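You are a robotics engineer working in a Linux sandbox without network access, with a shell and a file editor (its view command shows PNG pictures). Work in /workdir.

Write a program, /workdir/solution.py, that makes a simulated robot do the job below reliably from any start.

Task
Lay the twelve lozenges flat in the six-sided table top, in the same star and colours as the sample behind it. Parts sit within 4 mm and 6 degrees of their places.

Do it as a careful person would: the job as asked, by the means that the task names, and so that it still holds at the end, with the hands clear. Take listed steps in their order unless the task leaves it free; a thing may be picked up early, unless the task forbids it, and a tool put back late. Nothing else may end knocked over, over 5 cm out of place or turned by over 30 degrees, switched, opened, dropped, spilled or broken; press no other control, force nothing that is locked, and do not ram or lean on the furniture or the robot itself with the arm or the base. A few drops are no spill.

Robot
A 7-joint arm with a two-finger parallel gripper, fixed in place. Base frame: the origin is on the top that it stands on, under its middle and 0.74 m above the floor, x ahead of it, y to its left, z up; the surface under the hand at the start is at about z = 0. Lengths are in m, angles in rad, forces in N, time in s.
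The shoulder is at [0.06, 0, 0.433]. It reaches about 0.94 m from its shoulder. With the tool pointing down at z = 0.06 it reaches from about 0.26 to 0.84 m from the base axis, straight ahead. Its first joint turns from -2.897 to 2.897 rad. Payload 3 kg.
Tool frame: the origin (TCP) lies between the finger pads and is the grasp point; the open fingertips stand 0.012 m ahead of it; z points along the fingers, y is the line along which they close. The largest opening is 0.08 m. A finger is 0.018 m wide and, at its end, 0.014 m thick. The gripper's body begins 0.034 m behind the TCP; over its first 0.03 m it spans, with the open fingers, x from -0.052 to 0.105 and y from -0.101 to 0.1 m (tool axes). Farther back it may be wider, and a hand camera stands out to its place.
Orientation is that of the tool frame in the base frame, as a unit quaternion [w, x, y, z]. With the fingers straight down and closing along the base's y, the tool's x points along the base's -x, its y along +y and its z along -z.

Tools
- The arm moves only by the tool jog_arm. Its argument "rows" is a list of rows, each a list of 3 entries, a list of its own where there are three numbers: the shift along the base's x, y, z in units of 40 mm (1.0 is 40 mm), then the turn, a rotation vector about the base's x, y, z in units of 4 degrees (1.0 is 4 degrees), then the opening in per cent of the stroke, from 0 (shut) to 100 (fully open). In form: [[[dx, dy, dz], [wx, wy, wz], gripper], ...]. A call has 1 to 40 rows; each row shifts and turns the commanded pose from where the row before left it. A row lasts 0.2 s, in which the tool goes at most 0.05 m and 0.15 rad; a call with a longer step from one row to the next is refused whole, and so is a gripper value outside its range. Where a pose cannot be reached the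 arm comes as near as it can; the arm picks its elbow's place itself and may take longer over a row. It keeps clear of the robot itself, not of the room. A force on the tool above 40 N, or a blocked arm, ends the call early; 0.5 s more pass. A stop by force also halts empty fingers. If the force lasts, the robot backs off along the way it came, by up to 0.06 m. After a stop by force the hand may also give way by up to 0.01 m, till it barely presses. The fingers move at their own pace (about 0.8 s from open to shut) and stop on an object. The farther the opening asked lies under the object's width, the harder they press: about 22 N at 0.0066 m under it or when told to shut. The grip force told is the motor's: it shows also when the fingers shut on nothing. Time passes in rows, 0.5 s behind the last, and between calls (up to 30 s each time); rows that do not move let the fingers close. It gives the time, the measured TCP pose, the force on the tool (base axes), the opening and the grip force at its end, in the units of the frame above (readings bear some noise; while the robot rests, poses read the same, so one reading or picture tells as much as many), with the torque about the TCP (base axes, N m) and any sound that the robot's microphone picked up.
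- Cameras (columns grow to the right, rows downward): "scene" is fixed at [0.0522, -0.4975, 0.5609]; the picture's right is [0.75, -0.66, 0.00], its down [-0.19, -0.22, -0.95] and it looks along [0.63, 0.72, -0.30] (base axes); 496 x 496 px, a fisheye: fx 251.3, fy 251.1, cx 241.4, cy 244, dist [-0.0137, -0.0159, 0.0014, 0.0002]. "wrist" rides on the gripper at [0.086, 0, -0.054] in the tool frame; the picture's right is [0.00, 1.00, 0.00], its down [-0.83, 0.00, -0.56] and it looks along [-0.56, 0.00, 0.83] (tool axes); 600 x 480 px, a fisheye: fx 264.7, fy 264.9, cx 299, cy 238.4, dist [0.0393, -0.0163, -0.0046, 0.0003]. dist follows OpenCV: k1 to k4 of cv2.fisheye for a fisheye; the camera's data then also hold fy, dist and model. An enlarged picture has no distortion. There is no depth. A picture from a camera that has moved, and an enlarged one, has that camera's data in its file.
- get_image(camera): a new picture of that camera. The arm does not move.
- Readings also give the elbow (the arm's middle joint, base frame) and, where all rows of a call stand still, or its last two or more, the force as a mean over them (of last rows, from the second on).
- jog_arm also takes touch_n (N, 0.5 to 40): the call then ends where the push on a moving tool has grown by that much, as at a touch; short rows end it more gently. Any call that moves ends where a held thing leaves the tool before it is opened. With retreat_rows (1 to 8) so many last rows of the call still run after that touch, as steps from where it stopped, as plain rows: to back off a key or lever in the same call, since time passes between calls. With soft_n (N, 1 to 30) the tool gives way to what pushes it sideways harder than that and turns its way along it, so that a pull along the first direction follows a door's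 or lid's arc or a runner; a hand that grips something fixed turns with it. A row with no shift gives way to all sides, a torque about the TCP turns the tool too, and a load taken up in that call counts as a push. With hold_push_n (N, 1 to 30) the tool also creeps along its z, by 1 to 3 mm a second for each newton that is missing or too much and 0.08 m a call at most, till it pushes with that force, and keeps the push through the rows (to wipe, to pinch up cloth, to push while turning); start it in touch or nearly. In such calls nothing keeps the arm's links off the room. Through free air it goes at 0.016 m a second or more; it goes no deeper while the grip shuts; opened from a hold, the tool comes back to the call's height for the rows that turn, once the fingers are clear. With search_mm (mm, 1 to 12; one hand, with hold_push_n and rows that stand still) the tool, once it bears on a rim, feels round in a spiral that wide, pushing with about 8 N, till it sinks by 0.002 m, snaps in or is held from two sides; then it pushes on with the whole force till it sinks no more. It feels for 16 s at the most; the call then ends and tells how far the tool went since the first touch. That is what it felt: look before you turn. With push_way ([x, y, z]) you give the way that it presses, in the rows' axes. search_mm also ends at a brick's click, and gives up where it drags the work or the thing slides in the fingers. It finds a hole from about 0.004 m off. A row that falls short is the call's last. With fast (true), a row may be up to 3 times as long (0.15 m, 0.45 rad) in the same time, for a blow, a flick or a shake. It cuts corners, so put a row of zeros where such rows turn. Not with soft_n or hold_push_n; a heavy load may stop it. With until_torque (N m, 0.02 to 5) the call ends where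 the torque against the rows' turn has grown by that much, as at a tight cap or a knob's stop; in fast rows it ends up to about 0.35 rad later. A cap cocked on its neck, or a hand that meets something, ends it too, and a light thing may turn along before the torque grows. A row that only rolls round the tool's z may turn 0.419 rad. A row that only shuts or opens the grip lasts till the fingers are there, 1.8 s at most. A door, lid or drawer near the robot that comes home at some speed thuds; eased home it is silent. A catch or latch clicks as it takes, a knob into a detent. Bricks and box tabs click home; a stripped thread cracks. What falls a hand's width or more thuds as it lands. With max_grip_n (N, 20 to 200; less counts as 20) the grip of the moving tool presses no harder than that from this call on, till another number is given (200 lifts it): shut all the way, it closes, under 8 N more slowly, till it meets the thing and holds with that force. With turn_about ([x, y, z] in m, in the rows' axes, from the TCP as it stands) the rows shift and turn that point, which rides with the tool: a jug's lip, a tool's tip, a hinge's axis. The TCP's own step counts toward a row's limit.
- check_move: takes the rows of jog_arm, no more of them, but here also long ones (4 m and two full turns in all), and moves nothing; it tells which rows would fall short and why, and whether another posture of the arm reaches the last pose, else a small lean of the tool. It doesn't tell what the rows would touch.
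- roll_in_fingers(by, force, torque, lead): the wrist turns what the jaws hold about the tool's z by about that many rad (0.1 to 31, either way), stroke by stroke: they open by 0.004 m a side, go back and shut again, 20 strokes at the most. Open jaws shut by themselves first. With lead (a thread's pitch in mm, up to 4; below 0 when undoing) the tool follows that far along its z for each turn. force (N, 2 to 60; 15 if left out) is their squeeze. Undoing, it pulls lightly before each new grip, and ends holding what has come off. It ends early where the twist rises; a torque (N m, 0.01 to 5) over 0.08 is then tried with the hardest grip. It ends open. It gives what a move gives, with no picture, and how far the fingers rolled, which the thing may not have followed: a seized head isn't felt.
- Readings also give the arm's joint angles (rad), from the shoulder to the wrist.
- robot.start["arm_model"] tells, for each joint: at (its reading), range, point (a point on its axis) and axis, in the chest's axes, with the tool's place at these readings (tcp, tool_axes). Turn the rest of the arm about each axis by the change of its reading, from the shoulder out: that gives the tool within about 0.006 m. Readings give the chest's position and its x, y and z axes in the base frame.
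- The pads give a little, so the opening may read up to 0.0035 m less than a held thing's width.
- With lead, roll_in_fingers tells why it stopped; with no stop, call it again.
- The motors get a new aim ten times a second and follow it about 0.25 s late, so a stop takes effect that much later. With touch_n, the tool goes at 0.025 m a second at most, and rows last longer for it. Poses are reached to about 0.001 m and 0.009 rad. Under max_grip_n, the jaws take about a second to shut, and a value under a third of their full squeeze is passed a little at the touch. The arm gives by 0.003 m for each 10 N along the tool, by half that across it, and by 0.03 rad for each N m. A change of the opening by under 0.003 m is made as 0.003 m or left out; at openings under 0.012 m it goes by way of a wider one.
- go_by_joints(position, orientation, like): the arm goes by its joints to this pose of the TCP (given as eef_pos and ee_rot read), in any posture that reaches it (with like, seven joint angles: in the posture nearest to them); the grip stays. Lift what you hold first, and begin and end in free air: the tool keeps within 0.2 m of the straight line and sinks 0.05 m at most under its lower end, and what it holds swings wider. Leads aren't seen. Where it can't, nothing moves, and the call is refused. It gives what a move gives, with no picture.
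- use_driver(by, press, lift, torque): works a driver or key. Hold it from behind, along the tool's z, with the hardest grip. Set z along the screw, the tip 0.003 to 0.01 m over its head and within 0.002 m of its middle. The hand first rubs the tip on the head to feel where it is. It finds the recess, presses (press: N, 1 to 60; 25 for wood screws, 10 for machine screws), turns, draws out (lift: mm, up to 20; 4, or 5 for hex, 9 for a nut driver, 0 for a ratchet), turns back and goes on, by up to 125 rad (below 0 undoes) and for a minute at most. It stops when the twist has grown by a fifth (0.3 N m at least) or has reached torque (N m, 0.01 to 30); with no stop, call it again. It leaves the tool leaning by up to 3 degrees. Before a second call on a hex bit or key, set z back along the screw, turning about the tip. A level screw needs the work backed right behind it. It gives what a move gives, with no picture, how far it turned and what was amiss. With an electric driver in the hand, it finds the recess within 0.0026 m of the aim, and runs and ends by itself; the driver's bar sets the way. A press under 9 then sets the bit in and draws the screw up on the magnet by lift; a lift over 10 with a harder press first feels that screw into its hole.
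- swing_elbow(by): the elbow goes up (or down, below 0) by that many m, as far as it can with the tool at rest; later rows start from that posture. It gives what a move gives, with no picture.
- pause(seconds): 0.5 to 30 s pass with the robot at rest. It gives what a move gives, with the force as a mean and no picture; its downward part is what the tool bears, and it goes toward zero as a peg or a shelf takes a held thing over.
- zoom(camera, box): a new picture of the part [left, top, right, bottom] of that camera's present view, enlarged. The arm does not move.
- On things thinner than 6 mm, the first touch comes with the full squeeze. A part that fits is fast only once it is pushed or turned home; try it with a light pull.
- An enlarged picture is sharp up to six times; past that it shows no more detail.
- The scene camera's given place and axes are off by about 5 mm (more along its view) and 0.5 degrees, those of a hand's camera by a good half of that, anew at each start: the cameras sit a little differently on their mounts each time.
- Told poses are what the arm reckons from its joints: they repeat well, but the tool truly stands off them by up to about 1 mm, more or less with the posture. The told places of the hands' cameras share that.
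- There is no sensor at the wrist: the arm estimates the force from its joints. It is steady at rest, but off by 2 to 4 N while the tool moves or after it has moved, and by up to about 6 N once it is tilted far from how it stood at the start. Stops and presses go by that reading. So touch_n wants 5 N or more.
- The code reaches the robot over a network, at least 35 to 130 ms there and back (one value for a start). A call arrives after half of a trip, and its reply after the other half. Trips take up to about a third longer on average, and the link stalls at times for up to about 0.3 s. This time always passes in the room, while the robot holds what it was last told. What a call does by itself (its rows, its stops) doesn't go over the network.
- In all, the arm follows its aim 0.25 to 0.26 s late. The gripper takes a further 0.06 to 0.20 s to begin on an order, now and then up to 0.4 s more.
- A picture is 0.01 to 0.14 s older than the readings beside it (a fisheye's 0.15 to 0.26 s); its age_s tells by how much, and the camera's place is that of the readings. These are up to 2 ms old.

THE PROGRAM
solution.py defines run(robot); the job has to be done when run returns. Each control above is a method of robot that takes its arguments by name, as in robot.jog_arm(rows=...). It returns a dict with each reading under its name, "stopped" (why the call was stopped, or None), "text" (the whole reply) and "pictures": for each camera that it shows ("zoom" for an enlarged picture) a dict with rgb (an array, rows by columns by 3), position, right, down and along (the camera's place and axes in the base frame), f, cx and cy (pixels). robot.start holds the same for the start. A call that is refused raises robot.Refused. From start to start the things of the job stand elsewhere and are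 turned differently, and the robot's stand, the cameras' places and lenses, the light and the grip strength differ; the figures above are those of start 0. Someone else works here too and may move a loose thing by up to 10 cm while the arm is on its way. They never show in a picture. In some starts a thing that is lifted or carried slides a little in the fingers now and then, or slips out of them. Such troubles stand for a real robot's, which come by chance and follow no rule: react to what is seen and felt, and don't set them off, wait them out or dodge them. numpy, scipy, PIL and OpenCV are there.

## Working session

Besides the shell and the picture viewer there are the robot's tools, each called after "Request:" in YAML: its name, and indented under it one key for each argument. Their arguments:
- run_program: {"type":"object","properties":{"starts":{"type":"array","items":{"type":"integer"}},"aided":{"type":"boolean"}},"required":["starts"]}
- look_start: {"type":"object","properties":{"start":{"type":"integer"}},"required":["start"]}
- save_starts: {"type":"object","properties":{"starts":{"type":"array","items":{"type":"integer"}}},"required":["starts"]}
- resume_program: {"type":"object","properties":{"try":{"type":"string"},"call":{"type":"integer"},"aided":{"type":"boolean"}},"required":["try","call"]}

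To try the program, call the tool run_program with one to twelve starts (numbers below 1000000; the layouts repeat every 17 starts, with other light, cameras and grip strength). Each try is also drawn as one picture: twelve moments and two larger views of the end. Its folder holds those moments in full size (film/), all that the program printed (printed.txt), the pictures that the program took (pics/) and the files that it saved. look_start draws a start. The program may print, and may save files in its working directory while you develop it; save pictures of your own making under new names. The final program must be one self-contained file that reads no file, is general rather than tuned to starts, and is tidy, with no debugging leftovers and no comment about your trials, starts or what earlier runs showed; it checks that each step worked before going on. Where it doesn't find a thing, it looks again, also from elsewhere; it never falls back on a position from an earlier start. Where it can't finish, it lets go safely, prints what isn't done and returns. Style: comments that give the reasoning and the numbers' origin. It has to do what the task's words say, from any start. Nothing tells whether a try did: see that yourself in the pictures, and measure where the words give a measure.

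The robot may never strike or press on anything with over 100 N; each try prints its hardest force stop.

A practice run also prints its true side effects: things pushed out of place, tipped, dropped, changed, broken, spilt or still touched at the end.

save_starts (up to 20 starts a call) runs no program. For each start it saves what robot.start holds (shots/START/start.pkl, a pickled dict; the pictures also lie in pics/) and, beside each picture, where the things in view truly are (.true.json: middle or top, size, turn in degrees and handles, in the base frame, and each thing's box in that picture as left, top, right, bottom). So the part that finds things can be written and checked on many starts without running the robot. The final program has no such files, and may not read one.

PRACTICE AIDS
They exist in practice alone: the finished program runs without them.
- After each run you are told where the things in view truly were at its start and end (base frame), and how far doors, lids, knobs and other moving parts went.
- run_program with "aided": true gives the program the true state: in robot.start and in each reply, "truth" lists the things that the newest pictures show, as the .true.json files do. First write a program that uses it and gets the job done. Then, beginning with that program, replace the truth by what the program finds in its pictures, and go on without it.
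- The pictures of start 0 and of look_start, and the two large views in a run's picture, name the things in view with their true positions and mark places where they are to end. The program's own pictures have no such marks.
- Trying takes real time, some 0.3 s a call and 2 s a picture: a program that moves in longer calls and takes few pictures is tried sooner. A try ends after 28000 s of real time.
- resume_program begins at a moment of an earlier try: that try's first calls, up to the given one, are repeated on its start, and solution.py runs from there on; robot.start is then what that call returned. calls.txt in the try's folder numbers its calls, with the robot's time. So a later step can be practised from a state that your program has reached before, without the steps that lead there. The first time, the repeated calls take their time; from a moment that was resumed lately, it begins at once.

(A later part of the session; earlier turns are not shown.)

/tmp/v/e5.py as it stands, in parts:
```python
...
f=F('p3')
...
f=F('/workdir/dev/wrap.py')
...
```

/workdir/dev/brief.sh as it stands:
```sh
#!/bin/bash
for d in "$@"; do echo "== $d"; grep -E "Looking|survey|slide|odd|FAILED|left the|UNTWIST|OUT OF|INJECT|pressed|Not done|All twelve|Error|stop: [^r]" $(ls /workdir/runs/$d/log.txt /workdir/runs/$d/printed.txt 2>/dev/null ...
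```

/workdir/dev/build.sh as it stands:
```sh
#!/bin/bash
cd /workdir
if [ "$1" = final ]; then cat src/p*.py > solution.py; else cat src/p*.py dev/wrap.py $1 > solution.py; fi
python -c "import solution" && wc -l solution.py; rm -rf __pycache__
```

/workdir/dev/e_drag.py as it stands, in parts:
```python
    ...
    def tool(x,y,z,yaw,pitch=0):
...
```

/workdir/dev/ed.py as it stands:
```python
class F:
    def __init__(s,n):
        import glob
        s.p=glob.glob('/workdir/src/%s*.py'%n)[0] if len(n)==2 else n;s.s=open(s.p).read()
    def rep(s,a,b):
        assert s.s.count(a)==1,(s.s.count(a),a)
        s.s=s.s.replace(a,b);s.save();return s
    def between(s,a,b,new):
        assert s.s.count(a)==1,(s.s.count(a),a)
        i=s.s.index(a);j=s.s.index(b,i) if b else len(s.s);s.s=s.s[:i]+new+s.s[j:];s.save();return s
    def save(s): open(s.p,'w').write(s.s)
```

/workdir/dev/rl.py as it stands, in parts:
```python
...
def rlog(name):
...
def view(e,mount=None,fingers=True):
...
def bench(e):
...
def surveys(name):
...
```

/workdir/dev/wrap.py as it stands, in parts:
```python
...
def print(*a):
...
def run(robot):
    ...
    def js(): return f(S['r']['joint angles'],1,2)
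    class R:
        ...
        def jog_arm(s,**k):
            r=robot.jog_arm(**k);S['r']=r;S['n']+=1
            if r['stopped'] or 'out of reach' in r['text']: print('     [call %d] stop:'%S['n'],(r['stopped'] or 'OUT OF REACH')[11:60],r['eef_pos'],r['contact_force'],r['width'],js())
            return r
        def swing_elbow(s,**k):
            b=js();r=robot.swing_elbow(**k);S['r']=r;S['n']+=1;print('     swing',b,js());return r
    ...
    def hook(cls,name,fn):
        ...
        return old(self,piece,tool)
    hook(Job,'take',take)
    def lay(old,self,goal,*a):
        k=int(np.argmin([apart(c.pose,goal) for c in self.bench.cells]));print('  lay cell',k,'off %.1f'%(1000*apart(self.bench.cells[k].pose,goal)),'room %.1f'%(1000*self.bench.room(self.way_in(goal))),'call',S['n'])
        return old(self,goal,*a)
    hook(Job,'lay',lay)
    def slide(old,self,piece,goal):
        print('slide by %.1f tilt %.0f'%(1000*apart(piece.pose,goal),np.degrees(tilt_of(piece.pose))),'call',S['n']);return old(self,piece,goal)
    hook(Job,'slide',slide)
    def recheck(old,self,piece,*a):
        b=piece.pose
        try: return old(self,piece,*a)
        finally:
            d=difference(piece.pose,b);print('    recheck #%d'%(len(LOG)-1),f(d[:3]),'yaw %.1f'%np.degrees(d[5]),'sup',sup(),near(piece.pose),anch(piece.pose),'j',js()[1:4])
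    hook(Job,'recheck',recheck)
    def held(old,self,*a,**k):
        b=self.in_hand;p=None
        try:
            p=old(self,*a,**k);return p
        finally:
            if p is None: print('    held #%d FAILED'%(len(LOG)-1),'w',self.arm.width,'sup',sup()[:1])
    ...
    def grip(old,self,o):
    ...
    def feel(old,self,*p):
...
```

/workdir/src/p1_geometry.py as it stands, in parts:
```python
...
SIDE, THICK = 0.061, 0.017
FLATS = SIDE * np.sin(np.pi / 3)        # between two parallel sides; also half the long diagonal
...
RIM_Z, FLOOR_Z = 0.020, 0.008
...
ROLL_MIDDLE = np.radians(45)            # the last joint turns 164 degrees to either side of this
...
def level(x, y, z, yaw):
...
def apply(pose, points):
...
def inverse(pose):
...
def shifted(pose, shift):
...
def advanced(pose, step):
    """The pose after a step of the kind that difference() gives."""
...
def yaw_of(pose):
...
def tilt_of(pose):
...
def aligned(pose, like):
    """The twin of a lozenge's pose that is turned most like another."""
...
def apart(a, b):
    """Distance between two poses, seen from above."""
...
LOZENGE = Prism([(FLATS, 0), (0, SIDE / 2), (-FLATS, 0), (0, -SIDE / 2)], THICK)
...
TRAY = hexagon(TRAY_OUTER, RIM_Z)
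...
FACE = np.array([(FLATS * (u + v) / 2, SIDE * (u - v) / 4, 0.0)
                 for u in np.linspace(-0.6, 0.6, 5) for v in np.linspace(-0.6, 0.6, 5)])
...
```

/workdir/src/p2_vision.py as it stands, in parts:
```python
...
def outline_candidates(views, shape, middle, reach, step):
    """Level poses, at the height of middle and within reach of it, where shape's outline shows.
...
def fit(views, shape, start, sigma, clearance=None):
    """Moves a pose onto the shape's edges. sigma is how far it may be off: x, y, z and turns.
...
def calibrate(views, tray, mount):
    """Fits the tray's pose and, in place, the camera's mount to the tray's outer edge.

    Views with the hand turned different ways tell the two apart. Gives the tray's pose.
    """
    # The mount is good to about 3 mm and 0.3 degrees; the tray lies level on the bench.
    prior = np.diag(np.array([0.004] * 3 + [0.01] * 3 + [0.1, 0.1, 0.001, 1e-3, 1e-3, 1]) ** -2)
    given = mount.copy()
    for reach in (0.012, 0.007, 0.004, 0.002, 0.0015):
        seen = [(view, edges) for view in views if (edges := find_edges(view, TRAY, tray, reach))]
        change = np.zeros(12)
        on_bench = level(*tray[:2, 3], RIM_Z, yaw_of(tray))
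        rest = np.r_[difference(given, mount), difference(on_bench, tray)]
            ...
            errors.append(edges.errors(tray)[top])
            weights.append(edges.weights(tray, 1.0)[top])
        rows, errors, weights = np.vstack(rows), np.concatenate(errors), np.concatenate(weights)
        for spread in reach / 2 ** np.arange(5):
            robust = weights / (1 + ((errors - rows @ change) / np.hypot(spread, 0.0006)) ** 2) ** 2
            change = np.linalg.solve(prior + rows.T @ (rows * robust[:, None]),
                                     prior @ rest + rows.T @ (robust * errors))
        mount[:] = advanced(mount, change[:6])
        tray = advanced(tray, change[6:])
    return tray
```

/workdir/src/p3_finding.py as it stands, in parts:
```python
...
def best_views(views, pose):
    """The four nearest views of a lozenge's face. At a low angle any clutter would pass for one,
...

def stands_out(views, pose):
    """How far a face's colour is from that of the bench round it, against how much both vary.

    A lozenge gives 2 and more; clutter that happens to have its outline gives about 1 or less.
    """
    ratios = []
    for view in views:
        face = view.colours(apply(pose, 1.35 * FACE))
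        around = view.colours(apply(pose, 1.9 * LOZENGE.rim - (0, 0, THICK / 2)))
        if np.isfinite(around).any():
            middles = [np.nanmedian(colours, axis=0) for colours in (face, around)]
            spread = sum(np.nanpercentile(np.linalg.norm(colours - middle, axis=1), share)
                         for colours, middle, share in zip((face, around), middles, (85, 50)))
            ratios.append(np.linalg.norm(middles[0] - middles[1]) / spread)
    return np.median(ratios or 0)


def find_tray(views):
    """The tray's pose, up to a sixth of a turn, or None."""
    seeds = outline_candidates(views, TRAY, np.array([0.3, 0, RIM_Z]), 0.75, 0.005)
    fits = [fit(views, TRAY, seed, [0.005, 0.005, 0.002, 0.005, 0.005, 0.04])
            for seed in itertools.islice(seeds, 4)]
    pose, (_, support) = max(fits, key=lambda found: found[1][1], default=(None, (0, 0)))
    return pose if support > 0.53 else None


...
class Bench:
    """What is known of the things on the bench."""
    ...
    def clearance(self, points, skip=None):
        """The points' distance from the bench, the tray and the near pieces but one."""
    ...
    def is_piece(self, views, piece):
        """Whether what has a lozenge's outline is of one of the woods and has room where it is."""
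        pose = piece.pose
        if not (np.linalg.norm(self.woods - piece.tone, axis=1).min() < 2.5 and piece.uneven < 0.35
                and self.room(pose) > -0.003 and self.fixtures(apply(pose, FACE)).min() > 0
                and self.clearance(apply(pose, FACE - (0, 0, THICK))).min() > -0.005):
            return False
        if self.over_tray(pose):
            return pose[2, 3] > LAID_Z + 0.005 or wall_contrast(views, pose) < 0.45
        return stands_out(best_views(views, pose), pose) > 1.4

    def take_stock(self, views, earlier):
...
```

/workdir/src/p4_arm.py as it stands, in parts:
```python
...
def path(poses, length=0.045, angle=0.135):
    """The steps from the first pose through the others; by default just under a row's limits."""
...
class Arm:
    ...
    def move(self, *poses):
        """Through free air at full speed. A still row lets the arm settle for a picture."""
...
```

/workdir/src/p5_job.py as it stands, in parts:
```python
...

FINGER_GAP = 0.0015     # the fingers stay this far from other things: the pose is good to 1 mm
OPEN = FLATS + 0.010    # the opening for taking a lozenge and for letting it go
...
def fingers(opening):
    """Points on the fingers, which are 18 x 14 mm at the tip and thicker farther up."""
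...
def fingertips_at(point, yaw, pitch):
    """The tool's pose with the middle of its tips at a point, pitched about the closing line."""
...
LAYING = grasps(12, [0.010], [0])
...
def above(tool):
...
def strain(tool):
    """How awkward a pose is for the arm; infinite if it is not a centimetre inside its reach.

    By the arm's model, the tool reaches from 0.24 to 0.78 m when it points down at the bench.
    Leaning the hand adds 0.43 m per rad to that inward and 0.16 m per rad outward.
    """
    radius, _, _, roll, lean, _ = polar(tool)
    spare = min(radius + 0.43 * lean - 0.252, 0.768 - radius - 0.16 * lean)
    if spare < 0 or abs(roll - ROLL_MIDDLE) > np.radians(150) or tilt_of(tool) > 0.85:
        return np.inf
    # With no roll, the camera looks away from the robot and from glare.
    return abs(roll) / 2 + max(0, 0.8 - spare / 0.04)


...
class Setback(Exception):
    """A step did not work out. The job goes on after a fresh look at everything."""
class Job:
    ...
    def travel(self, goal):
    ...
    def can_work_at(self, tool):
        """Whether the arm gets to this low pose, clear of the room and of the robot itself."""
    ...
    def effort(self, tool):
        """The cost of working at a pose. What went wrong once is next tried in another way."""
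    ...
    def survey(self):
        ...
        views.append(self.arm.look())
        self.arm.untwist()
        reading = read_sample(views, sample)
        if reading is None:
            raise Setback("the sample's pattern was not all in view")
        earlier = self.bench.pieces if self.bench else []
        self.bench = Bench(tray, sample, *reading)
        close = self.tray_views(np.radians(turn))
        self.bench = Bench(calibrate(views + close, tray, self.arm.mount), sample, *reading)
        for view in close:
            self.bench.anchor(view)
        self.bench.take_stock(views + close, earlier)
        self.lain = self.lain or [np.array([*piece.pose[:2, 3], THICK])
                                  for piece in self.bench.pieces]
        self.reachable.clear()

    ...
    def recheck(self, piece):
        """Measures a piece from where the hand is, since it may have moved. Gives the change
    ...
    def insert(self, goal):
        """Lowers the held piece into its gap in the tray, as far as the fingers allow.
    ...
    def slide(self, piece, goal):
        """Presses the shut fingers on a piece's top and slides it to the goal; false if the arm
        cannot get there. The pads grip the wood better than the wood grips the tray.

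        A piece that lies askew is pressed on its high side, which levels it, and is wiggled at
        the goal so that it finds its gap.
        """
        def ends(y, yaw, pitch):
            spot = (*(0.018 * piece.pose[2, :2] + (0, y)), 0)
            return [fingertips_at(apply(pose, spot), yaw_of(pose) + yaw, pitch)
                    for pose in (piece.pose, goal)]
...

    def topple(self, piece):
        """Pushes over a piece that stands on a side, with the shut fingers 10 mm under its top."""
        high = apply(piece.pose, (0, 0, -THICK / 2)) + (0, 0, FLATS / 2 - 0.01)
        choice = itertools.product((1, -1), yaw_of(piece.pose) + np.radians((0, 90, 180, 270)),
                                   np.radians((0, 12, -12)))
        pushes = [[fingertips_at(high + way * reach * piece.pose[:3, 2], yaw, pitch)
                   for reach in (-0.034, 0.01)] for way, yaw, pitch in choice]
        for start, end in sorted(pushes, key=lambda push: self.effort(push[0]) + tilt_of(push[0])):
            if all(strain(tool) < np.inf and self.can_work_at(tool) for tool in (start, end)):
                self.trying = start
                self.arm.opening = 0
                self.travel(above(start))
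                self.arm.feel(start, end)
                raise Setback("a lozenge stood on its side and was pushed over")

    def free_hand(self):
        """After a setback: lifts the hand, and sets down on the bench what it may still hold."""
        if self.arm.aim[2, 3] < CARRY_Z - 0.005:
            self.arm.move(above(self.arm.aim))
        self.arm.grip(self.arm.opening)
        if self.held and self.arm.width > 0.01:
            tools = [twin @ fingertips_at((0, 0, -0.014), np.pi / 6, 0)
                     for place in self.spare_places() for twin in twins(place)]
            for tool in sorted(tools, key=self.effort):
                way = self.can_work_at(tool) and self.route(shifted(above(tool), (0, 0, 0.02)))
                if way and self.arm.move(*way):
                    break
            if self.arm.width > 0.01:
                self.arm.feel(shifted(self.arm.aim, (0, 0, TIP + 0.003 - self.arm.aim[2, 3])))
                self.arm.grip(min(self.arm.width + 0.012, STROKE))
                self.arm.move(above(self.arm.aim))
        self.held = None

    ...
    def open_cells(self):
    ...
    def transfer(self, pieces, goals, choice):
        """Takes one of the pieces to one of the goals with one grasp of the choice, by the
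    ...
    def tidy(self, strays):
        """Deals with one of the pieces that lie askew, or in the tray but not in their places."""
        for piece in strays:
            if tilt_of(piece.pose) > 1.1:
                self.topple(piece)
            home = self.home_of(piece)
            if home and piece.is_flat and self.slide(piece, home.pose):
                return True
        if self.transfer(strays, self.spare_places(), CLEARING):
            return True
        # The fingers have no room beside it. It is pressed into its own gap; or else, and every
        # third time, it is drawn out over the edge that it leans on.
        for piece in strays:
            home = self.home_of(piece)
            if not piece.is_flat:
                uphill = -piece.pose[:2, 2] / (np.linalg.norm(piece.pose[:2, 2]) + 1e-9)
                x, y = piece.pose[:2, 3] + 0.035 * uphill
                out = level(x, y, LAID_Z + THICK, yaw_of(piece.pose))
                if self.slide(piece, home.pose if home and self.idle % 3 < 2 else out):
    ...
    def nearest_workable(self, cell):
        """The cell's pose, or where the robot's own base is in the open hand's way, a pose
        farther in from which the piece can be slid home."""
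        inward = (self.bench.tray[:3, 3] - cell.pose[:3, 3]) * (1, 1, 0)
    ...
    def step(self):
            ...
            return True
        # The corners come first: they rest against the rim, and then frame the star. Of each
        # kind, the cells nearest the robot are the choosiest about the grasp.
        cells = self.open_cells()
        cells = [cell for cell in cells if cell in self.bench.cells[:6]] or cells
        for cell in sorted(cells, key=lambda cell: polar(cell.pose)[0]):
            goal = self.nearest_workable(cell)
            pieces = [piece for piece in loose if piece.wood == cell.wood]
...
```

```bash
cd /workdir/dev; export OMP_NUM_THREADS=1 OPENBLAS_NUM_THREADS=1
cat > t_tray.py <<'EOF'
from t_all import *
def one(c):
    name,i=c;L=rlog(name)
    if i<0: a,b=0,5
    else: a,b=surveys(name)[i]
    mount=L[a]['mount'].copy();V=[view(e,mount) for e in L[a:b+1]]
    close=[v for v in V if v.tool[2,3]<.2];views=[v for v in V if v.tool[2,3]>=.2]
    W=views[:-1] if i>=0 else views
    true=L[-1]['bench']['tray']
    seeds = outline_candidates(W, TRAY, np.array([0.3, 0, RIM_Z]), 0.75, 0.005)
    fits = [fit(W, TRAY, seed, [0.005, 0.005, 0.002, 0.005, 0.005, 0.04]) for seed in itertools.islice(seeds, 4)]
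    s=' '.join('%.2f@%.0f'%(f[1][1],1000*apart(f[0],true)) for f in fits)
    if i>=0:
        t=calibrate(V,max(fits,key=lambda f:f[1][1])[0],mount)
        s+=' | close %s'%np.round(fit(close,TRAY,t,[.001,.001,.0005,.002,.002,.005])[1],2)
        s+=' wrong %s'%[np.round(fit(close,TRAY,t@level(*d),[.001,.001,.0005,.002,.002,.005])[1],2).tolist() for d in ((.03,0,0,0),(.0,0.01,0,0),(0,0,0,.1))]
    return '%s %d %s'%(name,i,s)
if __name__=='__main__':
    C=[('022_start40',-1)]+[(n,i) for n in [os.path.basename(p) for p in sorted(glob.glob('/workdir/runs/019*')+glob.glob('/workdir/runs/022*'))] for i in (0,len(surveys(n))-1)]
    with Pool(2) as P:
        for r in P.imap(one,C): print(r,flush=True)
EOF
sed -i '1a import os' t_tray.py; time timeout 570 python t_tray.py
```

```text
022_start40 -1 0.52@5 0.43@376 0.20@314 0.34@283
019_start35 0 0.75@7 0.18@269 0.44@374 0.20@230 | close [1. 1.] wrong [[0.0, 0.19], [0.0, 0.39], [0.97, 0.99]]
019_start35 1 0.88@0 0.37@97 0.31@97 0.35@97 | close [1. 1.] wrong [[0.0, 0.18], [0.0, 0.39], [0.97, 0.99]]
019_start37 0 0.88@4 0.20@299 0.33@290 0.26@281 | close [1. 1.] wrong [[0.0, 0.23], [0.0, 0.4], [0.91, 0.99]]
019_start37 2 1.00@0 0.41@97 0.36@97 0.33@97 | close [0.97 1.  ] wrong [[0.0, 0.22], [0.0, 0.39], [0.91, 0.99]]
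019_start38 0 0.84@4 0.43@362 0.28@260 0.26@448 | close [1. 1.] wrong [[0.0, 0.24], [0.0, 0.4], [1.0, 1.0]]
019_start38 2 1.00@0 0.44@98 0.40@97 0.39@97 | close [1. 1.] wrong [[0.0, 0.23], [0.0, 0.39], [0.95, 0.99]]
019_start39 0 0.93@3 0.20@291 0.19@294 0.24@290 | close [1. 1.] wrong [[0.0, 0.18], [0.0, 0.37], [0.96, 0.99]]
019_start39 5 1.00@0 0.43@98 0.33@97 0.40@96 | close [1. 1.] wrong [[0.0, 0.16], [0.0, 0.38], [1.0, 1.0]]
019_start41 0 0.73@7 0.25@291 0.21@344 0.23@232 | close [1. 1.] wrong [[0.0, 0.17], [0.0, 0.4], [0.98, 0.99]]
019_start41 2 0.99@0 0.40@98 0.36@98 0.30@97 | close [1. 1.] wrong [[0.0, 0.14], [0.0, 0.39], [1.0, 1.0]]
019_start43 0 0.91@2 0.22@326 0.22@300 0.20@306 | close [1. 1.] wrong [[0.0, 0.17], [0.0, 0.38], [0.94, 0.99]]
019_start43 1 1.00@0 0.46@97 0.37@97 0.20@76 | close [1. 1.] wrong [[0.0, 0.16], [0.0, 0.4], [0.93, 0.99]]
022_start34 0 1.00@2 0.30@292 0.30@281 0.18@236 | close [0.95 0.99] wrong [[0.0, 0.24], [0.0, 0.38], [0.95, 0.99]]
022_start34 2 1.00@0 0.45@98 0.34@97 0.42@390 | close [0.95 0.99] wrong [[0.0, 0.21], [0.0, 0.39], [0.95, 0.99]]
022_start36 0 0.93@1 0.35@285 0.25@264 0.39@340 | close [1. 1.] wrong [[0.0, 0.2], [0.0, 0.39], [1.0, 1.0]]
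022_start36 4 1.00@0 0.41@98 0.33@97 0.35@97 | close [1. 1.] wrong [[0.0, 0.19], [0.0, 0.39], [1.0, 1.0]]
022_start40 0 0.58@4 0.43@380 0.20@316 0.36@288 | close [1. 1.] wrong [[0.0, 0.23], [0.0, 0.4], [0.97, 1.0]]
022_start40 3 0.89@0 0.39@96 0.46@98 0.37@97 | close [1. 1.] wrong [[0.0, 0.21], [0.0, 0.4], [0.94, 0.98]]
022_start42 0 1.00@1 0.27@296 0.27@309 0.45@374 | close [0.98 1.  ] wrong [[0.0, 0.18], [0.0, 0.39], [0.97, 0.99]]
022_start42 6 1.00@0 0.42@97 0.39@97 0.36@98 | close [1. 1.] wrong [[0.0, 0.18], [0.0, 0.39], [0.95, 0.99]]
022_start44 0 1.00@1 0.24@272 0.21@290 0.26@287 | close [0.96 0.99] wrong [[0.0, 0.18], [0.0, 0.37], [0.98, 1.0]]
022_start44 1 0.91@0 0.38@97 0.32@97 0.33@97 | close [0.98 1.  ] wrong [[0.0, 0.13], [0.0, 0.38], [0.95, 0.98]]
022_start45 0 0.96@0 0.24@284 0.18@282 0.34@413 | close [0.98 1.  ] wrong [[0.0, 0.17], [0.0, 0.39], [0.98, 1.0]]
022_start45 2 1.00@0 0.41@98 0.35@98 0.35@97 | close [0.98 1.  ] wrong [[0.0, 0.13], [0.0, 0.38], [0.97, 0.99]]
022_start46 0 0.74@4 0.25@287 0.21@278 0.27@283 | close [1. 1.] wrong [[0.0, 0.18], [0.0, 0.4], [0.92, 0.99]]
022_start46 1 0.99@0 0.38@98 0.38@97 0.36@97 | close [1. 1.] wrong [[0.0, 0.16], [0.0, 0.39], [0.97, 0.99]]
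022_start47 0 0.81@2 0.34@290 0.23@289 0.18@301 | close [1. 1.] wrong [[0.0, 0.18], [0.0, 0.4], [0.88, 0.98]]
022_start47 1 1.00@0 0.39@97 0.37@97 0.30@65 | close [1. 1.] wrong [[0.0, 0.14], [0.0, 0.39], [0.97, 0.99]]
022_start48 0 0.88@3 0.35@419 0.21@263 0.31@289 | close [1. 1.] wrong [[0.0, 0.23], [0.07, 0.54], [0.97, 1.0]]
022_start48 3 0.99@0 0.41@98 0.36@403 0.36@97 | close [1. 1.] wrong [[0.0, 0.22], [0.0, 0.39], [1.0, 1.0]]
022_start49 0 0.70@6 0.40@339 0.17@255 0.30@511 | close [1. 1.] wrong [[0.0, 0.28], [0.0, 0.39], [0.97, 0.99]]
022_start49 1 0.97@0 0.47@96 0.40@97 0.36@97 | close [0.97 1.  ] wrong [[0.0, 0.26], [0.0, 0.39], [0.94, 0.99]]
022_start50 0 0.72@7 0.30@290 0.43@433 0.26@287 | close [0.95 0.99] wrong [[0.0, 0.18], [0.0, 0.36], [0.95, 0.99]]
022_start50 11 1.00@0 0.40@98 0.30@288 0.29@101 | close [0.95 0.99] wrong [[0.0, 0.15], [0.0, 0.37], [0.87, 0.96]]
real	1m59.065s
user	2m53.927s
sys	0m3.238s
```

```bash
cd /workdir/dev; cat > /tmp/v/e1.py <<'EOF'
import sys; sys.path.insert(0,'/workdir/dev')
from ed import F
F('p3').between('def stands_out(views, pose):','def find_tray(views):','''def stands_out(views, pose, ring):
    """How far a face's colour is from that at a ring of points, against how much both vary.

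    A lozenge on the bench gives 2 and more; clutter with its outline gives about 1 or less.
    """
    ratios = []
    for view in views:
        face, around = view.colours(apply(pose, 1.35 * FACE)), view.colours(ring)
        if np.isfinite(around).any():
            middles = [np.nanmedian(colours, axis=0) for colours in (face, around)]
            spread = sum(np.nanpercentile(np.linalg.norm(colours - middle, axis=1), share)
                         for colours, middle, share in zip((face, around), middles, (85, 50)))
            ratios.append(np.linalg.norm(middles[0] - middles[1]) / spread)
    return np.median(ratios or 0)


''').rep('''    """The tray's pose, up to a sixth of a turn, or None."""''','''    """The likeliest pose of the tray, up to a sixth of a turn, or None."""''').rep('return pose if support > 0.53 else None','return pose if support > 0.4 else None').rep('''        return stands_out(best_views(views, pose), pose) > 1.4
''','''        # Clutter seldom has the whole outline. Else it has to differ from the bare bench round it.
        ring = apply(pose, 1.9 * LOZENGE.rim - (0, 0, THICK / 2))
        bare = self.clearance(ring) > np.minimum(0.006, ring[:, 2] - 0.001)
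        return (piece.is_flat and piece.support > 0.9
                or bare.any() and stands_out(best_views(views, pose), pose, ring[bare]) > 1.4)
''')
F('p2').rep('''    Views with the hand turned different ways tell the two apart. Gives the tray's pose.
''','''    Views with the hand turned different ways tell the two apart. Gives the tray's pose; or None,
    with the mount as it was, if the outline does not bear it out.
''').rep('''        tray = advanced(tray, change[6:])
    return tray
''','''        tray = advanced(tray, change[6:])
    _, (_, support) = fit(views, TRAY, tray, [0.001] * 6)
    if support > 0.7:
        return tray
    mount[:] = given
    return None
''')
F('p5').rep('''        self.bench = Bench(calibrate(views + close, tray, self.arm.mount), sample, *reading)
''','''        tray = calibrate(views + close, tray, self.arm.mount)
        if tray is None:
            raise Setback("the table top was not made out from near")
        self.bench = Bench(tray, sample, *reading)
''').rep('FINGER_GAP = 0.0015     # the fingers','FINGER_GAP = 0.002      # the fingers').rep('''    spare = min(radius + 0.43 * lean - 0.252, 0.768 - radius - 0.16 * lean)
    if spare < 0 or abs(roll - ROLL_MIDDLE) > np.radians(150) or tilt_of(tool) > 0.85:
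        return np.inf
    # With no roll, the camera looks away from the robot and from glare.
    return abs(roll) / 2 + max(0, 0.8 - spare / 0.04)
''','''    inner, outer = radius + 0.43 * lean - 0.252, 0.768 - radius - 0.16 * lean
    if min(inner, outer) < 0 or abs(roll - ROLL_MIDDLE) > np.radians(150) or tilt_of(tool) > 0.85:
        return np.inf
    # With no roll, the camera looks away from the robot and from glare. The inner end of the
    # reach costs more than the outer one, since there the forearm comes close to the base.
    return abs(roll) / 2 + max(0, 2 - inner / 0.015, 0.8 - outer / 0.04)
''').between('    def topple(self, piece):','    def free_hand(self):','''    def push(self, start, end, yaws, opening):
        """Moves the fingertips from one point to another, or up to a touch; false if the arm
        cannot get there."""
        pushes = [[fingertips_at(point, yaw, pitch) for point in (start, end)]
                  for yaw in yaws for pitch in np.radians((0, 12, -12))]
        for first, last in sorted(pushes, key=lambda push: self.effort(push[1]) + tilt_of(push[1])):
            if all(strain(tool) < np.inf and self.can_work_at(tool) for tool in (first, last)):
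                self.trying = last
                self.arm.opening = opening
                self.travel(above(first))
                self.arm.feel(first, last)
                self.arm.move(above(self.arm.aim))
                return True
        return False

    def topple(self, piece):
        """Pushes over a piece that stands on a side, with the shut fingers 10 mm under its top."""
        high = apply(piece.pose, (0, 0, -THICK / 2)) + (0, 0, FLATS / 2 - 0.01)
        yaws = yaw_of(piece.pose) + np.radians((0, 90, 180, 270))
        if any(self.push(high - 0.034 * way, high + 0.01 * way, yaws, 0)
               for way in (piece.pose[:3, 2], -piece.pose[:3, 2])):
            raise Setback("a lozenge stood on its side and was pushed over")

    def shove(self, piece, cell):
        """Pushes a piece into the corner of the tray that it is in line with; false if it is not.

        The fingers, 20 mm apart, straddle its blunt rear corner and meet it 3 mm behind that.
        """
        goal = aligned(cell.pose, piece.pose)
        along, across, _ = apply(inverse(piece.pose), goal[:3, 3])
        start, end = (apply(pose, (0, -np.sign(across) * (SIDE / 2 + gap), -0.009))
                      for pose, gap in ((piece.pose, 0.012), (goal, 0.002)))
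        yaws = yaw_of(goal) + np.radians((90, -90))
        room = self.bench.clearance(apply(fingertips_at(start, yaws[0], 0), fingers(0.02))).min()
        if not (cell in self.bench.cells[:6] and abs(along) < 0.2 * abs(across) and room > 0.002
                and self.push(start, end, yaws, 0.02)):
            return False
        self.arm.grip(OPEN)
        piece.pose = goal
        self.recheck(piece)
        return True

''').rep('''            if home and piece.is_flat and self.slide(piece, home.pose):
                return True
''','''            if home and piece.is_flat and (
                    apart(piece.pose, home.pose) > 0.006
                    and (self.transfer([piece], [home.pose], LAYING) or self.shove(piece, home))
                    or self.slide(piece, home.pose)):
                return True
''').rep('''        cells = self.open_cells()
        cells = [cell for cell in cells if cell in self.bench.cells[:6]] or cells
''','''        cells = self.open_cells()
        corners = [cell for cell in cells if cell in self.bench.cells[:6]]
        cells = corners if corners and self.idle < 5 else cells
''').rep("farther in from which the piece can be slid home.","farther in from which the piece can be pushed home.")
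EOF
python /tmp/v/e1.py; grep -n "def tidy" -A32 ../src/p5_job.py
```

```text
472:    def tidy(self, strays):
473-        """Deals with one of the pieces that lie askew, or in the tray but not in their places."""
474-        for piece in strays:
475-            if tilt_of(piece.pose) > 1.1:
476-                self.topple(piece)
477-            home = self.home_of(piece)
478-            if home and piece.is_flat and (
479-                    apart(piece.pose, home.pose) > 0.006
480-                    and (self.transfer([piece], [home.pose], LAYING) or self.shove(piece, home))
481-                    or self.slide(piece, home.pose)):
482-                return True
483-        if self.transfer(strays, self.spare_places(), CLEARING):
484-            return True
485-        # The fingers have no room beside it. It is pressed into its own gap; or else, and every
486-        # third time, it is drawn out over the edge that it leans on.
487-        for piece in strays:
488-            home = self.home_of(piece)
489-            if not piece.is_flat:
490-                uphill = -piece.pose[:2, 2] / (np.linalg.norm(piece.pose[:2, 2]) + 1e-9)
491-                x, y = piece.pose[:2, 3] + 0.035 * uphill
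492-                out = level(x, y, LAID_Z + THICK, yaw_of(piece.pose))
493-                if self.slide(piece, home.pose if home and self.idle % 3 < 2 else out):
494-                    return True
495-        # One that lies flat in a wrong gap is freed by taking out its neighbours.
496-        wrong = [piece for piece in strays if piece.is_flat and not self.home_of(piece)]
497-        around = [other for other in self.bench.pieces if self.bench.over_tray(other.pose)
498-                  and any(apart(other.pose, piece.pose) < 0.11 for piece in wrong)]
499-        return self.transfer(around, self.spare_places(), CLEARING)
500-
501-    def widen(self, cell):
502-        """If a gap is too narrow, slides the neighbour that juts into it back to its place."""
503-        refusals = sum(apart(tool, cell.pose) < 0.015 for tool in self.failed)
504-        if self.bench.room(self.way_in(cell.pose)) > 0.0001 + 0.0003 * refusals:
```

```bash
cd /workdir/dev; cat > /tmp/v/e2.py <<'EOF'
import sys; sys.path.insert(0,'/workdir/dev')
from ed import F
F('p5').rep('''            if home and piece.is_flat and (
                    apart(piece.pose, home.pose) > 0.006
                    and (self.transfer([piece], [home.pose], LAYING) or self.shove(piece, home))
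                    or self.slide(piece, home.pose)):
                return True
''','''            if home and piece.is_flat and self.bring_home(piece, home):
                return True
''').rep('''    def tidy(self, strays):''','''    def bring_home(self, piece, home):
        """Moves a piece that lies flat near its cell into it. Over a longer way the pads may slip
        on its top, so gripping or pushing it comes first, in two rounds out of three."""
        if (apart(piece.pose, home.pose) > 0.006 and self.bench.room(home.pose, piece) > -0.001
                and self.idle % 3 < 2
                and (self.transfer([piece], [home.pose], LAYING) or self.shove(piece, home))):
            return True
        return self.slide(piece, home.pose)

    def tidy(self, strays):''').rep('''                self.arm.feel(first, last)
                self.arm.move(above(self.arm.aim))
''','''                self.arm.feel(first, last)
                clear = shifted(self.arm.aim, (start - end) / 10)
                self.arm.move(clear, above(clear))
''').rep("(goal, 0.002)))","(goal, 0.001)))").rep("""cannot get there. The pads grip the wood better than the wood grips the tray.""","""cannot get there. As a rule the pads grip the wood better than the wood grips the tray.""").rep('''        # The corners come first: they rest against the rim, and then frame the star. Of each
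        # kind, the cells nearest the robot are the choosiest about the grasp.
''','''        # The corners come first, unless one holds the work up: they rest against the rim, and then
        # frame the star. Of each kind, the cells nearest the robot are choosiest about the grasp.
''')
F('/workdir/dev/wrap.py').rep('''    hook(Job,'slide',slide)
''','''    hook(Job,'slide',slide)
    def push(old,self,a,b,*k):
        r=old(self,a,b,*k);print('push',f(a),f(b),r,'call',S['n']);return r
    hook(Job,'push',push)
''').rep('''            return r
        def swing_elbow''','''            if 'leant' in r['text']: print('     [call %d] LEANT'%S['n'],r['eef_pos'],js(),[l for l in r['text'].split('\\n') if 'leant' in l][0][-90:])
            return r
        def swing_elbow''')
F('/workdir/dev/brief.sh').rep('|pressed|','|pressed|^push|LEANT|passed its|blocked|')
EOF
python /tmp/v/e2.py; ./build.sh; awk 'length>100{print FILENAME": "FNR}' ../src/*.py; export OMP_NUM_THREADS=1 OPENBLAS_NUM_THREADS=1; time timeout 560 python t_all.py 013 018_start10 018_start16 2>&1 | tail -40
```

```text
1625 solution.py
013 0 n=12/12  sup bench 1.00 tray 1.00 uneven 0.09 tone 0.65 14s
013 1 n=12/12  sup bench 0.99 tray 1.00 uneven 0.08 tone 0.76 12s
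013 2 n=12/12  sup bench 0.88 tray 0.89 uneven 0.34 tone 0.97 38s
    odd w2 [297. 187.  34.] yaw 105 tilt 26 sup 1.00 uneven 0.10 tone 0.97 err 1 truetilt 154
013 3 n=11/12  sup bench 0.99 tray 1.00 uneven 0.09 tone 0.97 48s
    odd w1 [522. -23.  35.] yaw -1 tilt 0 sup 0.99 uneven 0.07 tone 0.50 err 0 truetilt 0
    MISSED cherry lozenge [0.519, -0.026, 0.009] 180
018_start10 0 n=12/12  sup bench 0.91 tray 1.00 uneven 0.13 tone 0.87 11s
018_start10 1 n=12/12  sup bench 1.00 tray 0.95 uneven 0.14 tone 0.86 8s
018_start10 2 n=12/12  sup bench 0.95 tray 0.95 uneven 0.17 tone 1.04 12s
018_start10 3 n=12/12  sup bench 0.90 tray 0.93 uneven 0.13 tone 0.89 21s
    odd w2 [372. 129.  33.] yaw 58 tilt 20 sup 1.00 uneven 0.10 tone 0.55 err 0 truetilt 20
018_start10 4 n=12/12  sup bench 0.98 tray 0.95 uneven 0.14 tone 0.96 13s
018_start10 5 n=12/12  sup bench 0.92 tray 0.86 uneven 0.22 tone 1.04 37s
    odd w2 [330. 104.  33.] yaw 60 tilt 19 sup 0.96 uneven 0.10 tone 1.04 err 1 truetilt 20
018_start10 6 n=12/12  sup bench 1.00 tray 0.81 uneven 0.22 tone 0.94 35s
    odd w2 [336. 195.  34.] yaw 126 tilt 21 sup 1.00 uneven 0.09 tone 0.24 err 1 truetilt 22
018_start10 7 n=12/12  sup bench 1.00 tray 0.81 uneven 0.27 tone 0.89 44s
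    odd w2 [336. 195.  34.] yaw 126 tilt 21 sup 0.99 uneven 0.11 tone 0.22 err 1 truetilt 22
018_start10 8 n=11/12  sup bench 1.00 tray 0.86 uneven 0.21 tone 0.79 60s
    odd w2 [402. 168.  43.] yaw 7 tilt 1 sup 0.97 uneven 0.14 tone 0.45 err 0 truetilt 0
    MISSED maple lozenge [0.435, 0.197, 0.017] 0
018_start10 9 n=12/12  sup bench 1.00 tray 0.87 uneven 0.19 tone 1.02 14s
018_start10 10 n=12/12  sup bench 1.00 tray 0.87 uneven 0.19 tone 0.90 9s
018_start16 0 n=12/12  sup bench 1.00 tray 1.00 uneven 0.12 tone 0.71 12s
018_start16 1 n=12/12  sup bench 1.00 tray 0.97 uneven 0.11 tone 0.77 14s
018_start16 2 n=11/12  sup bench 1.00 tray 0.96 uneven 0.18 tone 0.74 50s
    odd w1 [394.  85.  42.] yaw 118 tilt 0 sup 1.00 uneven 0.15 tone 0.65 err 1 truetilt 0
    MISSED maple lozenge [0.433, 0.104, 0.017] 0
018_start16 3 n=12/12  sup bench 1.00 tray 0.95 uneven 0.12 tone 0.87 13s
018_start16 4 n=11/12  sup bench 1.00 tray 0.87 uneven 0.15 tone 0.73 47s
    odd w1 [390.  99.  36.] yaw 118 tilt 23 sup 0.90 uneven 0.15 tone 0.39 err 2 truetilt 26
    MISSED maple lozenge [0.435, 0.105, 0.017] 0
018_start16 5 n=12/12  sup bench 1.00 tray 0.98 uneven 0.14 tone 0.79 8s
real	6m2.166s
user	8m19.646s
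sys	0m1.742s
```

Request:
resume_program:
  try: "022_start50"
  call: 107

```text
start 50: the program ran to its end; ended at 623 s after 374 calls; force stops 0; side effects: none; picture: runs/026_start50/film.png
truly, at the start (base frame, m): maple lozenge middle [0.141, 0.319, 0.009], turned -93.0 degrees; maple lozenge middle [0.345, -0.09, 0.009], turned -86.0 degrees; maple lozenge middle [0.467, 0.568, 0.009], turned -104.0 degrees; maple lozenge middle [0.219, -0.239, 0.009], turned -88.0 degrees; maple lozenge middle [0.505, 0.39, 0.009], turned -122.0 degrees; maple lozenge middle [0.32, -0.257, 0.009], turned -90.0 degrees; walnut lozenge middle [0.343, 0.384, 0.009], turned -4.0 degrees; cherry lozenge middle [0.443, -0.12, 0.009], turned -106.0 degrees; walnut lozenge middle [0.21, -0.111, 0.009], turned -101.0 degrees; cherry lozenge middle [0.348, 0.546, 0.009], turned -9.0 degrees; walnut lozenge middle [0.457, -0.259, 0.009], turned -95.0 degrees; cherry lozenge middle [0.196, 0.564, 0.009], turned -134.0 degrees; sample middle [0.664, 0.061, 0.144], turned -94.0 degrees; table top middle [0.355, 0.15, 0.01], turned -90.0 degrees
truly, at the end (base frame, m): maple lozenge middle [0.435, 0.198, 0.017], turned -60.0 degrees; maple lozenge middle [0.356, 0.244, 0.017], turned 0.0 degrees; maple lozenge middle [0.274, 0.197, 0.017], turned -120.0 degrees; maple lozenge middle [0.275, 0.104, 0.017], turned -60.0 degrees; maple lozenge middle [0.436, 0.104, 0.017], turned -120.0 degrees; maple lozenge middle [0.356, 0.057, 0.017], turned 0.0 degrees; walnut lozenge middle [0.301, 0.151, 0.017], turned -1.0 degrees; cherry lozenge middle [0.328, 0.104, 0.017], turned -120.0 degrees; walnut lozenge middle [0.382, 0.197, 0.017], turned 60.0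 degrees; cherry lozenge middle [0.408, 0.15, 0.017], turned 0.0 degrees; walnut lozenge middle [0.382, 0.104, 0.017], turned -59.0 degrees; cherry lozenge middle [0.328, 0.198, 0.017], turned 120.0 degrees; table top middle [0.356, 0.151, 0.01], turned -90.0 degrees; sample middle [0.664, 0.061, 0.144], turned -94.0 degrees
Looking again: the fingers do not hold a lozenge.
Looking again: the move was cut short.
All twelve lozenges lie in their places.
```

Request:
run_program:
  starts: [31,51,65]

```text
start 31: the program ran to its end; ended at 531 s after 485 calls; force stops 0; side effects: none; picture: runs/027_start31/film.png
truly, at the start (base frame, m): maple lozenge middle [0.038, 0.306, 0.009], turned -23.0 degrees; maple lozenge middle [0.46, 0.035, 0.009], turned 20.0 degrees; maple lozenge middle [0.084, 0.578, 0.009], turned -53.0 degrees; maple lozenge middle [0.436, -0.188, 0.009], turned -74.0 degrees; maple lozenge middle [0.189, 0.469, 0.009], turned -49.0 degrees; maple lozenge middle [0.58, -0.09, 0.009], turned 37.0 degrees; walnut lozenge middle [0.106, 0.389, 0.009], turned 20.0 degrees; cherry lozenge middle [0.58, 0.199, 0.009], turned -59.0 degrees; walnut lozenge middle [0.365, -0.07, 0.009], turned -40.0 degrees; cherry lozenge middle [0.011, 0.484, 0.009], turned 30.0 degrees; walnut lozenge middle [0.677, 0.023, 0.009], turned -36.0 degrees; cherry lozenge middle [-0.104, 0.361, 0.009], turned -65.0 degrees; sample middle [0.446, 0.45, 0.144], turned -51.0 degrees; table top middle [0.286, 0.216, 0.01], turned -45.0 degrees
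truly, at the end (base frame, m): maple lozenge middle [0.376, 0.24, 0.017], turned -75.0 degrees; maple lozenge middle [0.261, 0.125, 0.017], turned -15.0 degrees; maple lozenge middle [0.22, 0.281, 0.017], turned -135.0 degrees; maple lozenge middle [0.195, 0.191, 0.017], turned -75.0 degrees; maple lozenge middle [0.31, 0.305, 0.017], turned -15.0 degrees; maple lozenge middle [0.352, 0.149, 0.017], turned 45.0 degrees; walnut lozenge middle [0.338, 0.201, 0.017], turned -16.0 degrees; cherry lozenge middle [0.3, 0.162, 0.017], turned -74.0 degrees; walnut lozenge middle [0.271, 0.268, 0.017], turned 105.0 degrees; cherry lozenge middle [0.324, 0.254, 0.017], turned 45.0 degrees; walnut lozenge middle [0.248, 0.177, 0.017], turned 45.0 degrees; cherry lozenge middle [0.233, 0.229, 0.017], turned -15.0 degrees; table top middle [0.286, 0.215, 0.01], turned -45.0 degrees; sample middle [0.446, 0.45, 0.144], turned -51.0 degrees
Looking again: the move was cut short.
Looking again: the fingers do not hold a lozenge.
All twelve lozenges lie in their places.

start 51: the program ran to its end; ended at 474 s after 397 calls; force stops 0; side effects: none; picture: runs/027_start51/film.png
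truly, at the start (base frame, m): maple lozenge middle [0.389, 0.224, 0.009], turned -82.0 degrees; maple lozenge middle [0.248, -0.247, 0.009], turned -69.0 degrees; maple lozenge middle [0.806, 0.12, 0.009], turned -172.0 degrees; maple lozenge middle [0.034, -0.282, 0.009], turned -166.0 degrees; maple lozenge middle [0.678, 0.04, 0.009], turned -147.0 degrees; maple lozenge middle [0.143, -0.352, 0.009], turned 64.0 degrees; walnut lozenge middle [0.525, 0.148, 0.009], turned -47.0 degrees; cherry lozenge middle [0.467, -0.346, 0.009], turned -155.0 degrees; walnut lozenge middle [0.178, -0.157, 0.009], turned -141.0 degrees; cherry lozenge middle [0.706, 0.215, 0.009], turned -44.0 degrees; walnut lozenge middle [0.248, -0.445, 0.009], turned -143.0 degrees; cherry lozenge middle [0.544, 0.297, 0.009], turned -178.0 degrees; table top middle [0.428, -0.074, 0.01], turned -135.0 degrees; sample middle [0.703, -0.224, 0.144], turned -122.0 degrees
truly, at the end (base frame, m): maple lozenge middle [0.404, 0.016, 0.017], turned -165.0 degrees; maple lozenge middle [0.452, -0.165, 0.017], turned 15.0 degrees; maple lozenge middle [0.518, -0.098, 0.017], turned -105.0 degrees; maple lozenge middle [0.494, -0.009, 0.017], turned -45.0 degrees; maple lozenge middle [0.338, -0.051, 0.017], turned -105.0 degrees; maple lozenge middle [0.362, -0.141, 0.017], turned 135.0 degrees; walnut lozenge middle [0.389, -0.038, 0.017], turned -45.0 degrees; cherry lozenge middle [0.375, -0.089, 0.017], turned -165.0 degrees; walnut lozenge middle [0.48, -0.06, 0.017], turned -166.0 degrees; cherry lozenge middle [0.466, -0.114, 0.017], turned -45.0 degrees; walnut lozenge middle [0.414, -0.126, 0.017], turned -105.0 degrees; cherry lozenge middle [0.441, -0.022, 0.017], turned 75.0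 degrees; table top middle [0.428, -0.075, 0.01], turned -135.0 degrees; sample middle [0.703, -0.224, 0.144], turned -122.0 degrees
Looking again: the move was cut short.
All twelve lozenges lie in their places.

start 65: the program ran to its end; ended at 407 s after 390 calls; force stops 0; side effects: none; picture: runs/027_start65/film.png
truly, at the start (base frame, m): maple lozenge middle [0.038, 0.306, 0.009], turned -23.0 degrees; maple lozenge middle [0.46, 0.035, 0.009], turned 20.0 degrees; maple lozenge middle [0.084, 0.578, 0.009], turned -53.0 degrees; maple lozenge middle [0.436, -0.188, 0.009], turned -74.0 degrees; maple lozenge middle [0.189, 0.469, 0.009], turned -49.0 degrees; maple lozenge middle [0.58, -0.09, 0.009], turned 37.0 degrees; walnut lozenge middle [0.106, 0.389, 0.009], turned 20.0 degrees; cherry lozenge middle [0.58, 0.199, 0.009], turned -59.0 degrees; walnut lozenge middle [0.365, -0.07, 0.009], turned -40.0 degrees; cherry lozenge middle [0.011, 0.484, 0.009], turned 30.0 degrees; walnut lozenge middle [0.677, 0.023, 0.009], turned -36.0 degrees; cherry lozenge middle [-0.104, 0.361, 0.009], turned -65.0 degrees; sample middle [0.446, 0.45, 0.144], turned -51.0 degrees; carpenter pencil middle [0.2, 0.847, 0.004], turned -45.0 degrees; table top middle [0.286, 0.216, 0.01], turned -45.0 degrees
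truly, at the end (base frame, m): maple lozenge middle [0.376, 0.239, 0.017], turned -75.0 degrees; maple lozenge middle [0.262, 0.125, 0.017], turned -15.0 degrees; maple lozenge middle [0.22, 0.281, 0.017], turned -135.0 degrees; maple lozenge middle [0.196, 0.191, 0.017], turned 105.0 degrees; maple lozenge middle [0.31, 0.305, 0.017], turned -15.0 degrees; maple lozenge middle [0.352, 0.149, 0.017], turned 45.0 degrees; walnut lozenge middle [0.337, 0.2, 0.017], turned -15.0 degrees; cherry lozenge middle [0.3, 0.162, 0.017], turned -75.0 degrees; walnut lozenge middle [0.247, 0.177, 0.017], turned 45.0 degrees; cherry lozenge middle [0.324, 0.253, 0.017], turned 45.0 degrees; walnut lozenge middle [0.271, 0.266, 0.017], turned 105.0 degrees; cherry lozenge middle [0.233, 0.228, 0.017], turned -15.0 degrees; sample middle [0.446, 0.45, 0.144], turned -51.0 degrees; table top middle [0.286, 0.215, 0.01], turned -45.0 degrees
All twelve lozenges lie in their places.
```

```bash
cd /workdir; dev/brief.sh 026_start50 027_start31 027_start51 027_start65; grep -A2 "^push" runs/027*/log.txt | cut -c1-200; grep "take wood" runs/027_start51/log.txt | cut -c1-70; tail -3 runs/027_start31/printed.txt
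```

```text
== 026_start50
survey 0 pics 0-10 call 28 t=184 pieces 12 [6, 3, 3] open 9 minsup 0.92
    held #21 FAILED w 0.0466 sup [[1.0, 1.0]]
Looking again: the fingers do not hold a lozenge.
     [call 85] stop: row 1: the held thing left the tool;  [0.1402, 0.3197, 0.0694] [1.7, 0.5, -1.4] 0.0142 [1.37, 0.54, -0.24, 2.71, -
survey 0 pics 22-32 call 118 t=298 pieces 12 [6, 3, 3] open 7 minsup 0.96
     [call 223] stop: row 4: the held thing left the tool;  [0.4284, -0.1726, 0.0697] [1.2, -0.6, -0.7] 0.0 [-0.43, 0.55, -0.0, 2.59, 0
Looking again: the move was cut short.
survey 0 pics 55-65 call 253 t=462 pieces 12 [6, 3, 3] open 3 minsup 0.90
survey 0 pics 85-95 call 369 t=610 pieces 12 [6, 3, 3] open 0 minsup 0.86
All twelve lozenges lie in their places.
== 027_start31
survey 0 pics 0-10 call 28 t=40 pieces 12 [6, 3, 3] open 12 minsup 1.00
     [call 65] stop: row 8: the held thing left the tool;  [0.456, -0.0464, 0.0695] [-0.5, 0.0, 0.2] 0.0066 [-0.12, 0.54, -0.01, 2.62, 
Looking again: the move was cut short.
survey 0 pics 13-23 call 95 t=104 pieces 12 [6, 3, 3] open 12 minsup 1.00
push [280.0, 214.6, 16.0] [226.2, 199.5, 16.0] True call 152
     [call 283] stop: row 3: the held thing left the tool;  [0.3667, -0.0752, 0.07] [0.7, -0.8, -0.4] 0.0367 [-0.47, 0.5, 0.25, 2.8, 0.
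    held #55 FAILED w 0.0367 sup [[1.0, 1.0]]
Looking again: the fingers do not hold a lozenge.
survey 0 pics 56-66 call 313 t=328 pieces 12 [6, 3, 3] open 6 minsup 0.93
survey 0 pics 97-107 call 482 t=520 pieces 12 [6, 3, 3] open 0 minsup 0.93
All twelve lozenges lie in their places.
== 027_start51
survey 0 pics 0-10 call 28 t=38 pieces 12 [6, 3, 3] open 12 minsup 0.92
     [call 107] stop: row 5: the held thing left the tool;  [0.3201, -0.254, 0.0699] [-0.9, -0.4, 1.5] 0.0052 [-0.76, 0.52, 0.03, 2.71,
Looking again: the move was cut short.
survey 0 pics 28-38 call 137 t=170 pieces 12 [6, 3, 3] open 9 minsup 0.99
survey 0 pics 90-100 call 393 t=462 pieces 12 [6, 3, 3] open 0 minsup 0.88
All twelve lozenges lie in their places.
== 027_start65
survey 0 pics 0-10 call 28 t=40 pieces 12 [6, 3, 3] open 12 minsup 0.99
push [280.2, 212.1, 16.0] [225.2, 198.9, 16.0] True call 85
survey 0 pics 72-82 call 387 t=396 pieces 12 [6, 3, 3] open 0 minsup 0.94
All twelve lozenges lie in their places.
runs/027_start31/log.txt:push [280.0, 214.6, 16.0] [226.2, 199.5, 16.0] True call 152
runs/027_start31/log.txt-    recheck #29 [-0.6, 0.2, -0.0] yaw -0.0 sup [[1.0, 1.0]]  anchor [0.5, 0.9, 1.2, 0.1, 1.5, 0.2] j [0.53, 0.27, 2.79]
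runs/027_start31/log.txt-take wood 0 r 0.402 az 5 roll 45 lean 4 tips [0.0, 0.0, -9.1] call 157 t=158 checks 75
--
runs/027_start65/log.txt:push [280.2, 212.1, 16.0] [225.2, 198.9, 16.0] True call 85
runs/027_start65/log.txt-    recheck #16 [-0.4, 0.4, 0.0] yaw 0.0 sup [[1.0, 1.0]]  anchor [0.7, 0.4, 1.9, 0.2, 2.9, 0.9] j [0.51, 0.2, 2.81]
runs/027_start65/log.txt-take wood 0 r 0.400 az 5 roll 46 lean 4 tips [0.0, 0.0, -9.1] call 90 t=93 checks 43
take wood 0 r 0.620 az 4 roll -0 lean -0 tips [0.0, 0.0, -10.0] call 3
take wood 0 r 0.361 az -77 roll -9 lean -0 tips [0.0, 0.0, -10.0] call
take wood 0 r 0.398 az 34 roll 34 lean -0 tips [0.0, 0.0, -10.0] call 
take wood 0 r 0.310 az -53 roll -47 lean -0 tips [0.0, 0.0, -10.0] cal
take wood 0 r 0.349 az -49 roll 21 lean -0 tips [0.0, 0.0, -10.0] call
take wood 0 r 0.282 az -95 roll -40 lean -0 tips [0.0, 0.0, -10.0] cal
take wood 0 r 0.753 az 9 roll -32 lean -0 tips [0.0, 0.0, -10.0] call 
take wood 2 r 0.534 az -40 roll 35 lean -0 tips [0.0, 0.0, -10.0] call
take wood 1 r 0.487 az 18 roll -35 lean 0 tips [0.0, 0.0, -10.0] call 
take wood 1 r 0.481 az -67 roll -46 lean -0 tips [0.0, 0.0, -10.0] cal
take wood 2 r 0.568 az 32 roll 0 lean -0 tips [0.0, 0.0, -10.0] call 2
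take wood 2 r 0.679 az 18 roll -32 lean 0 tips [0.0, 0.0, -10.0] call 
take wood 1 r 0.198 az -52 roll 61 lean 11 tips [0.0, 0.0, -9.3] call 
take wood 1 r 0.482 az 33 roll -3 lean -0 tips [0.0, 0.0, -10.0] call 
Looking again: the move was cut short.
Looking again: the fingers do not hold a lozenge.
All twelve lozenges lie in their places.
```

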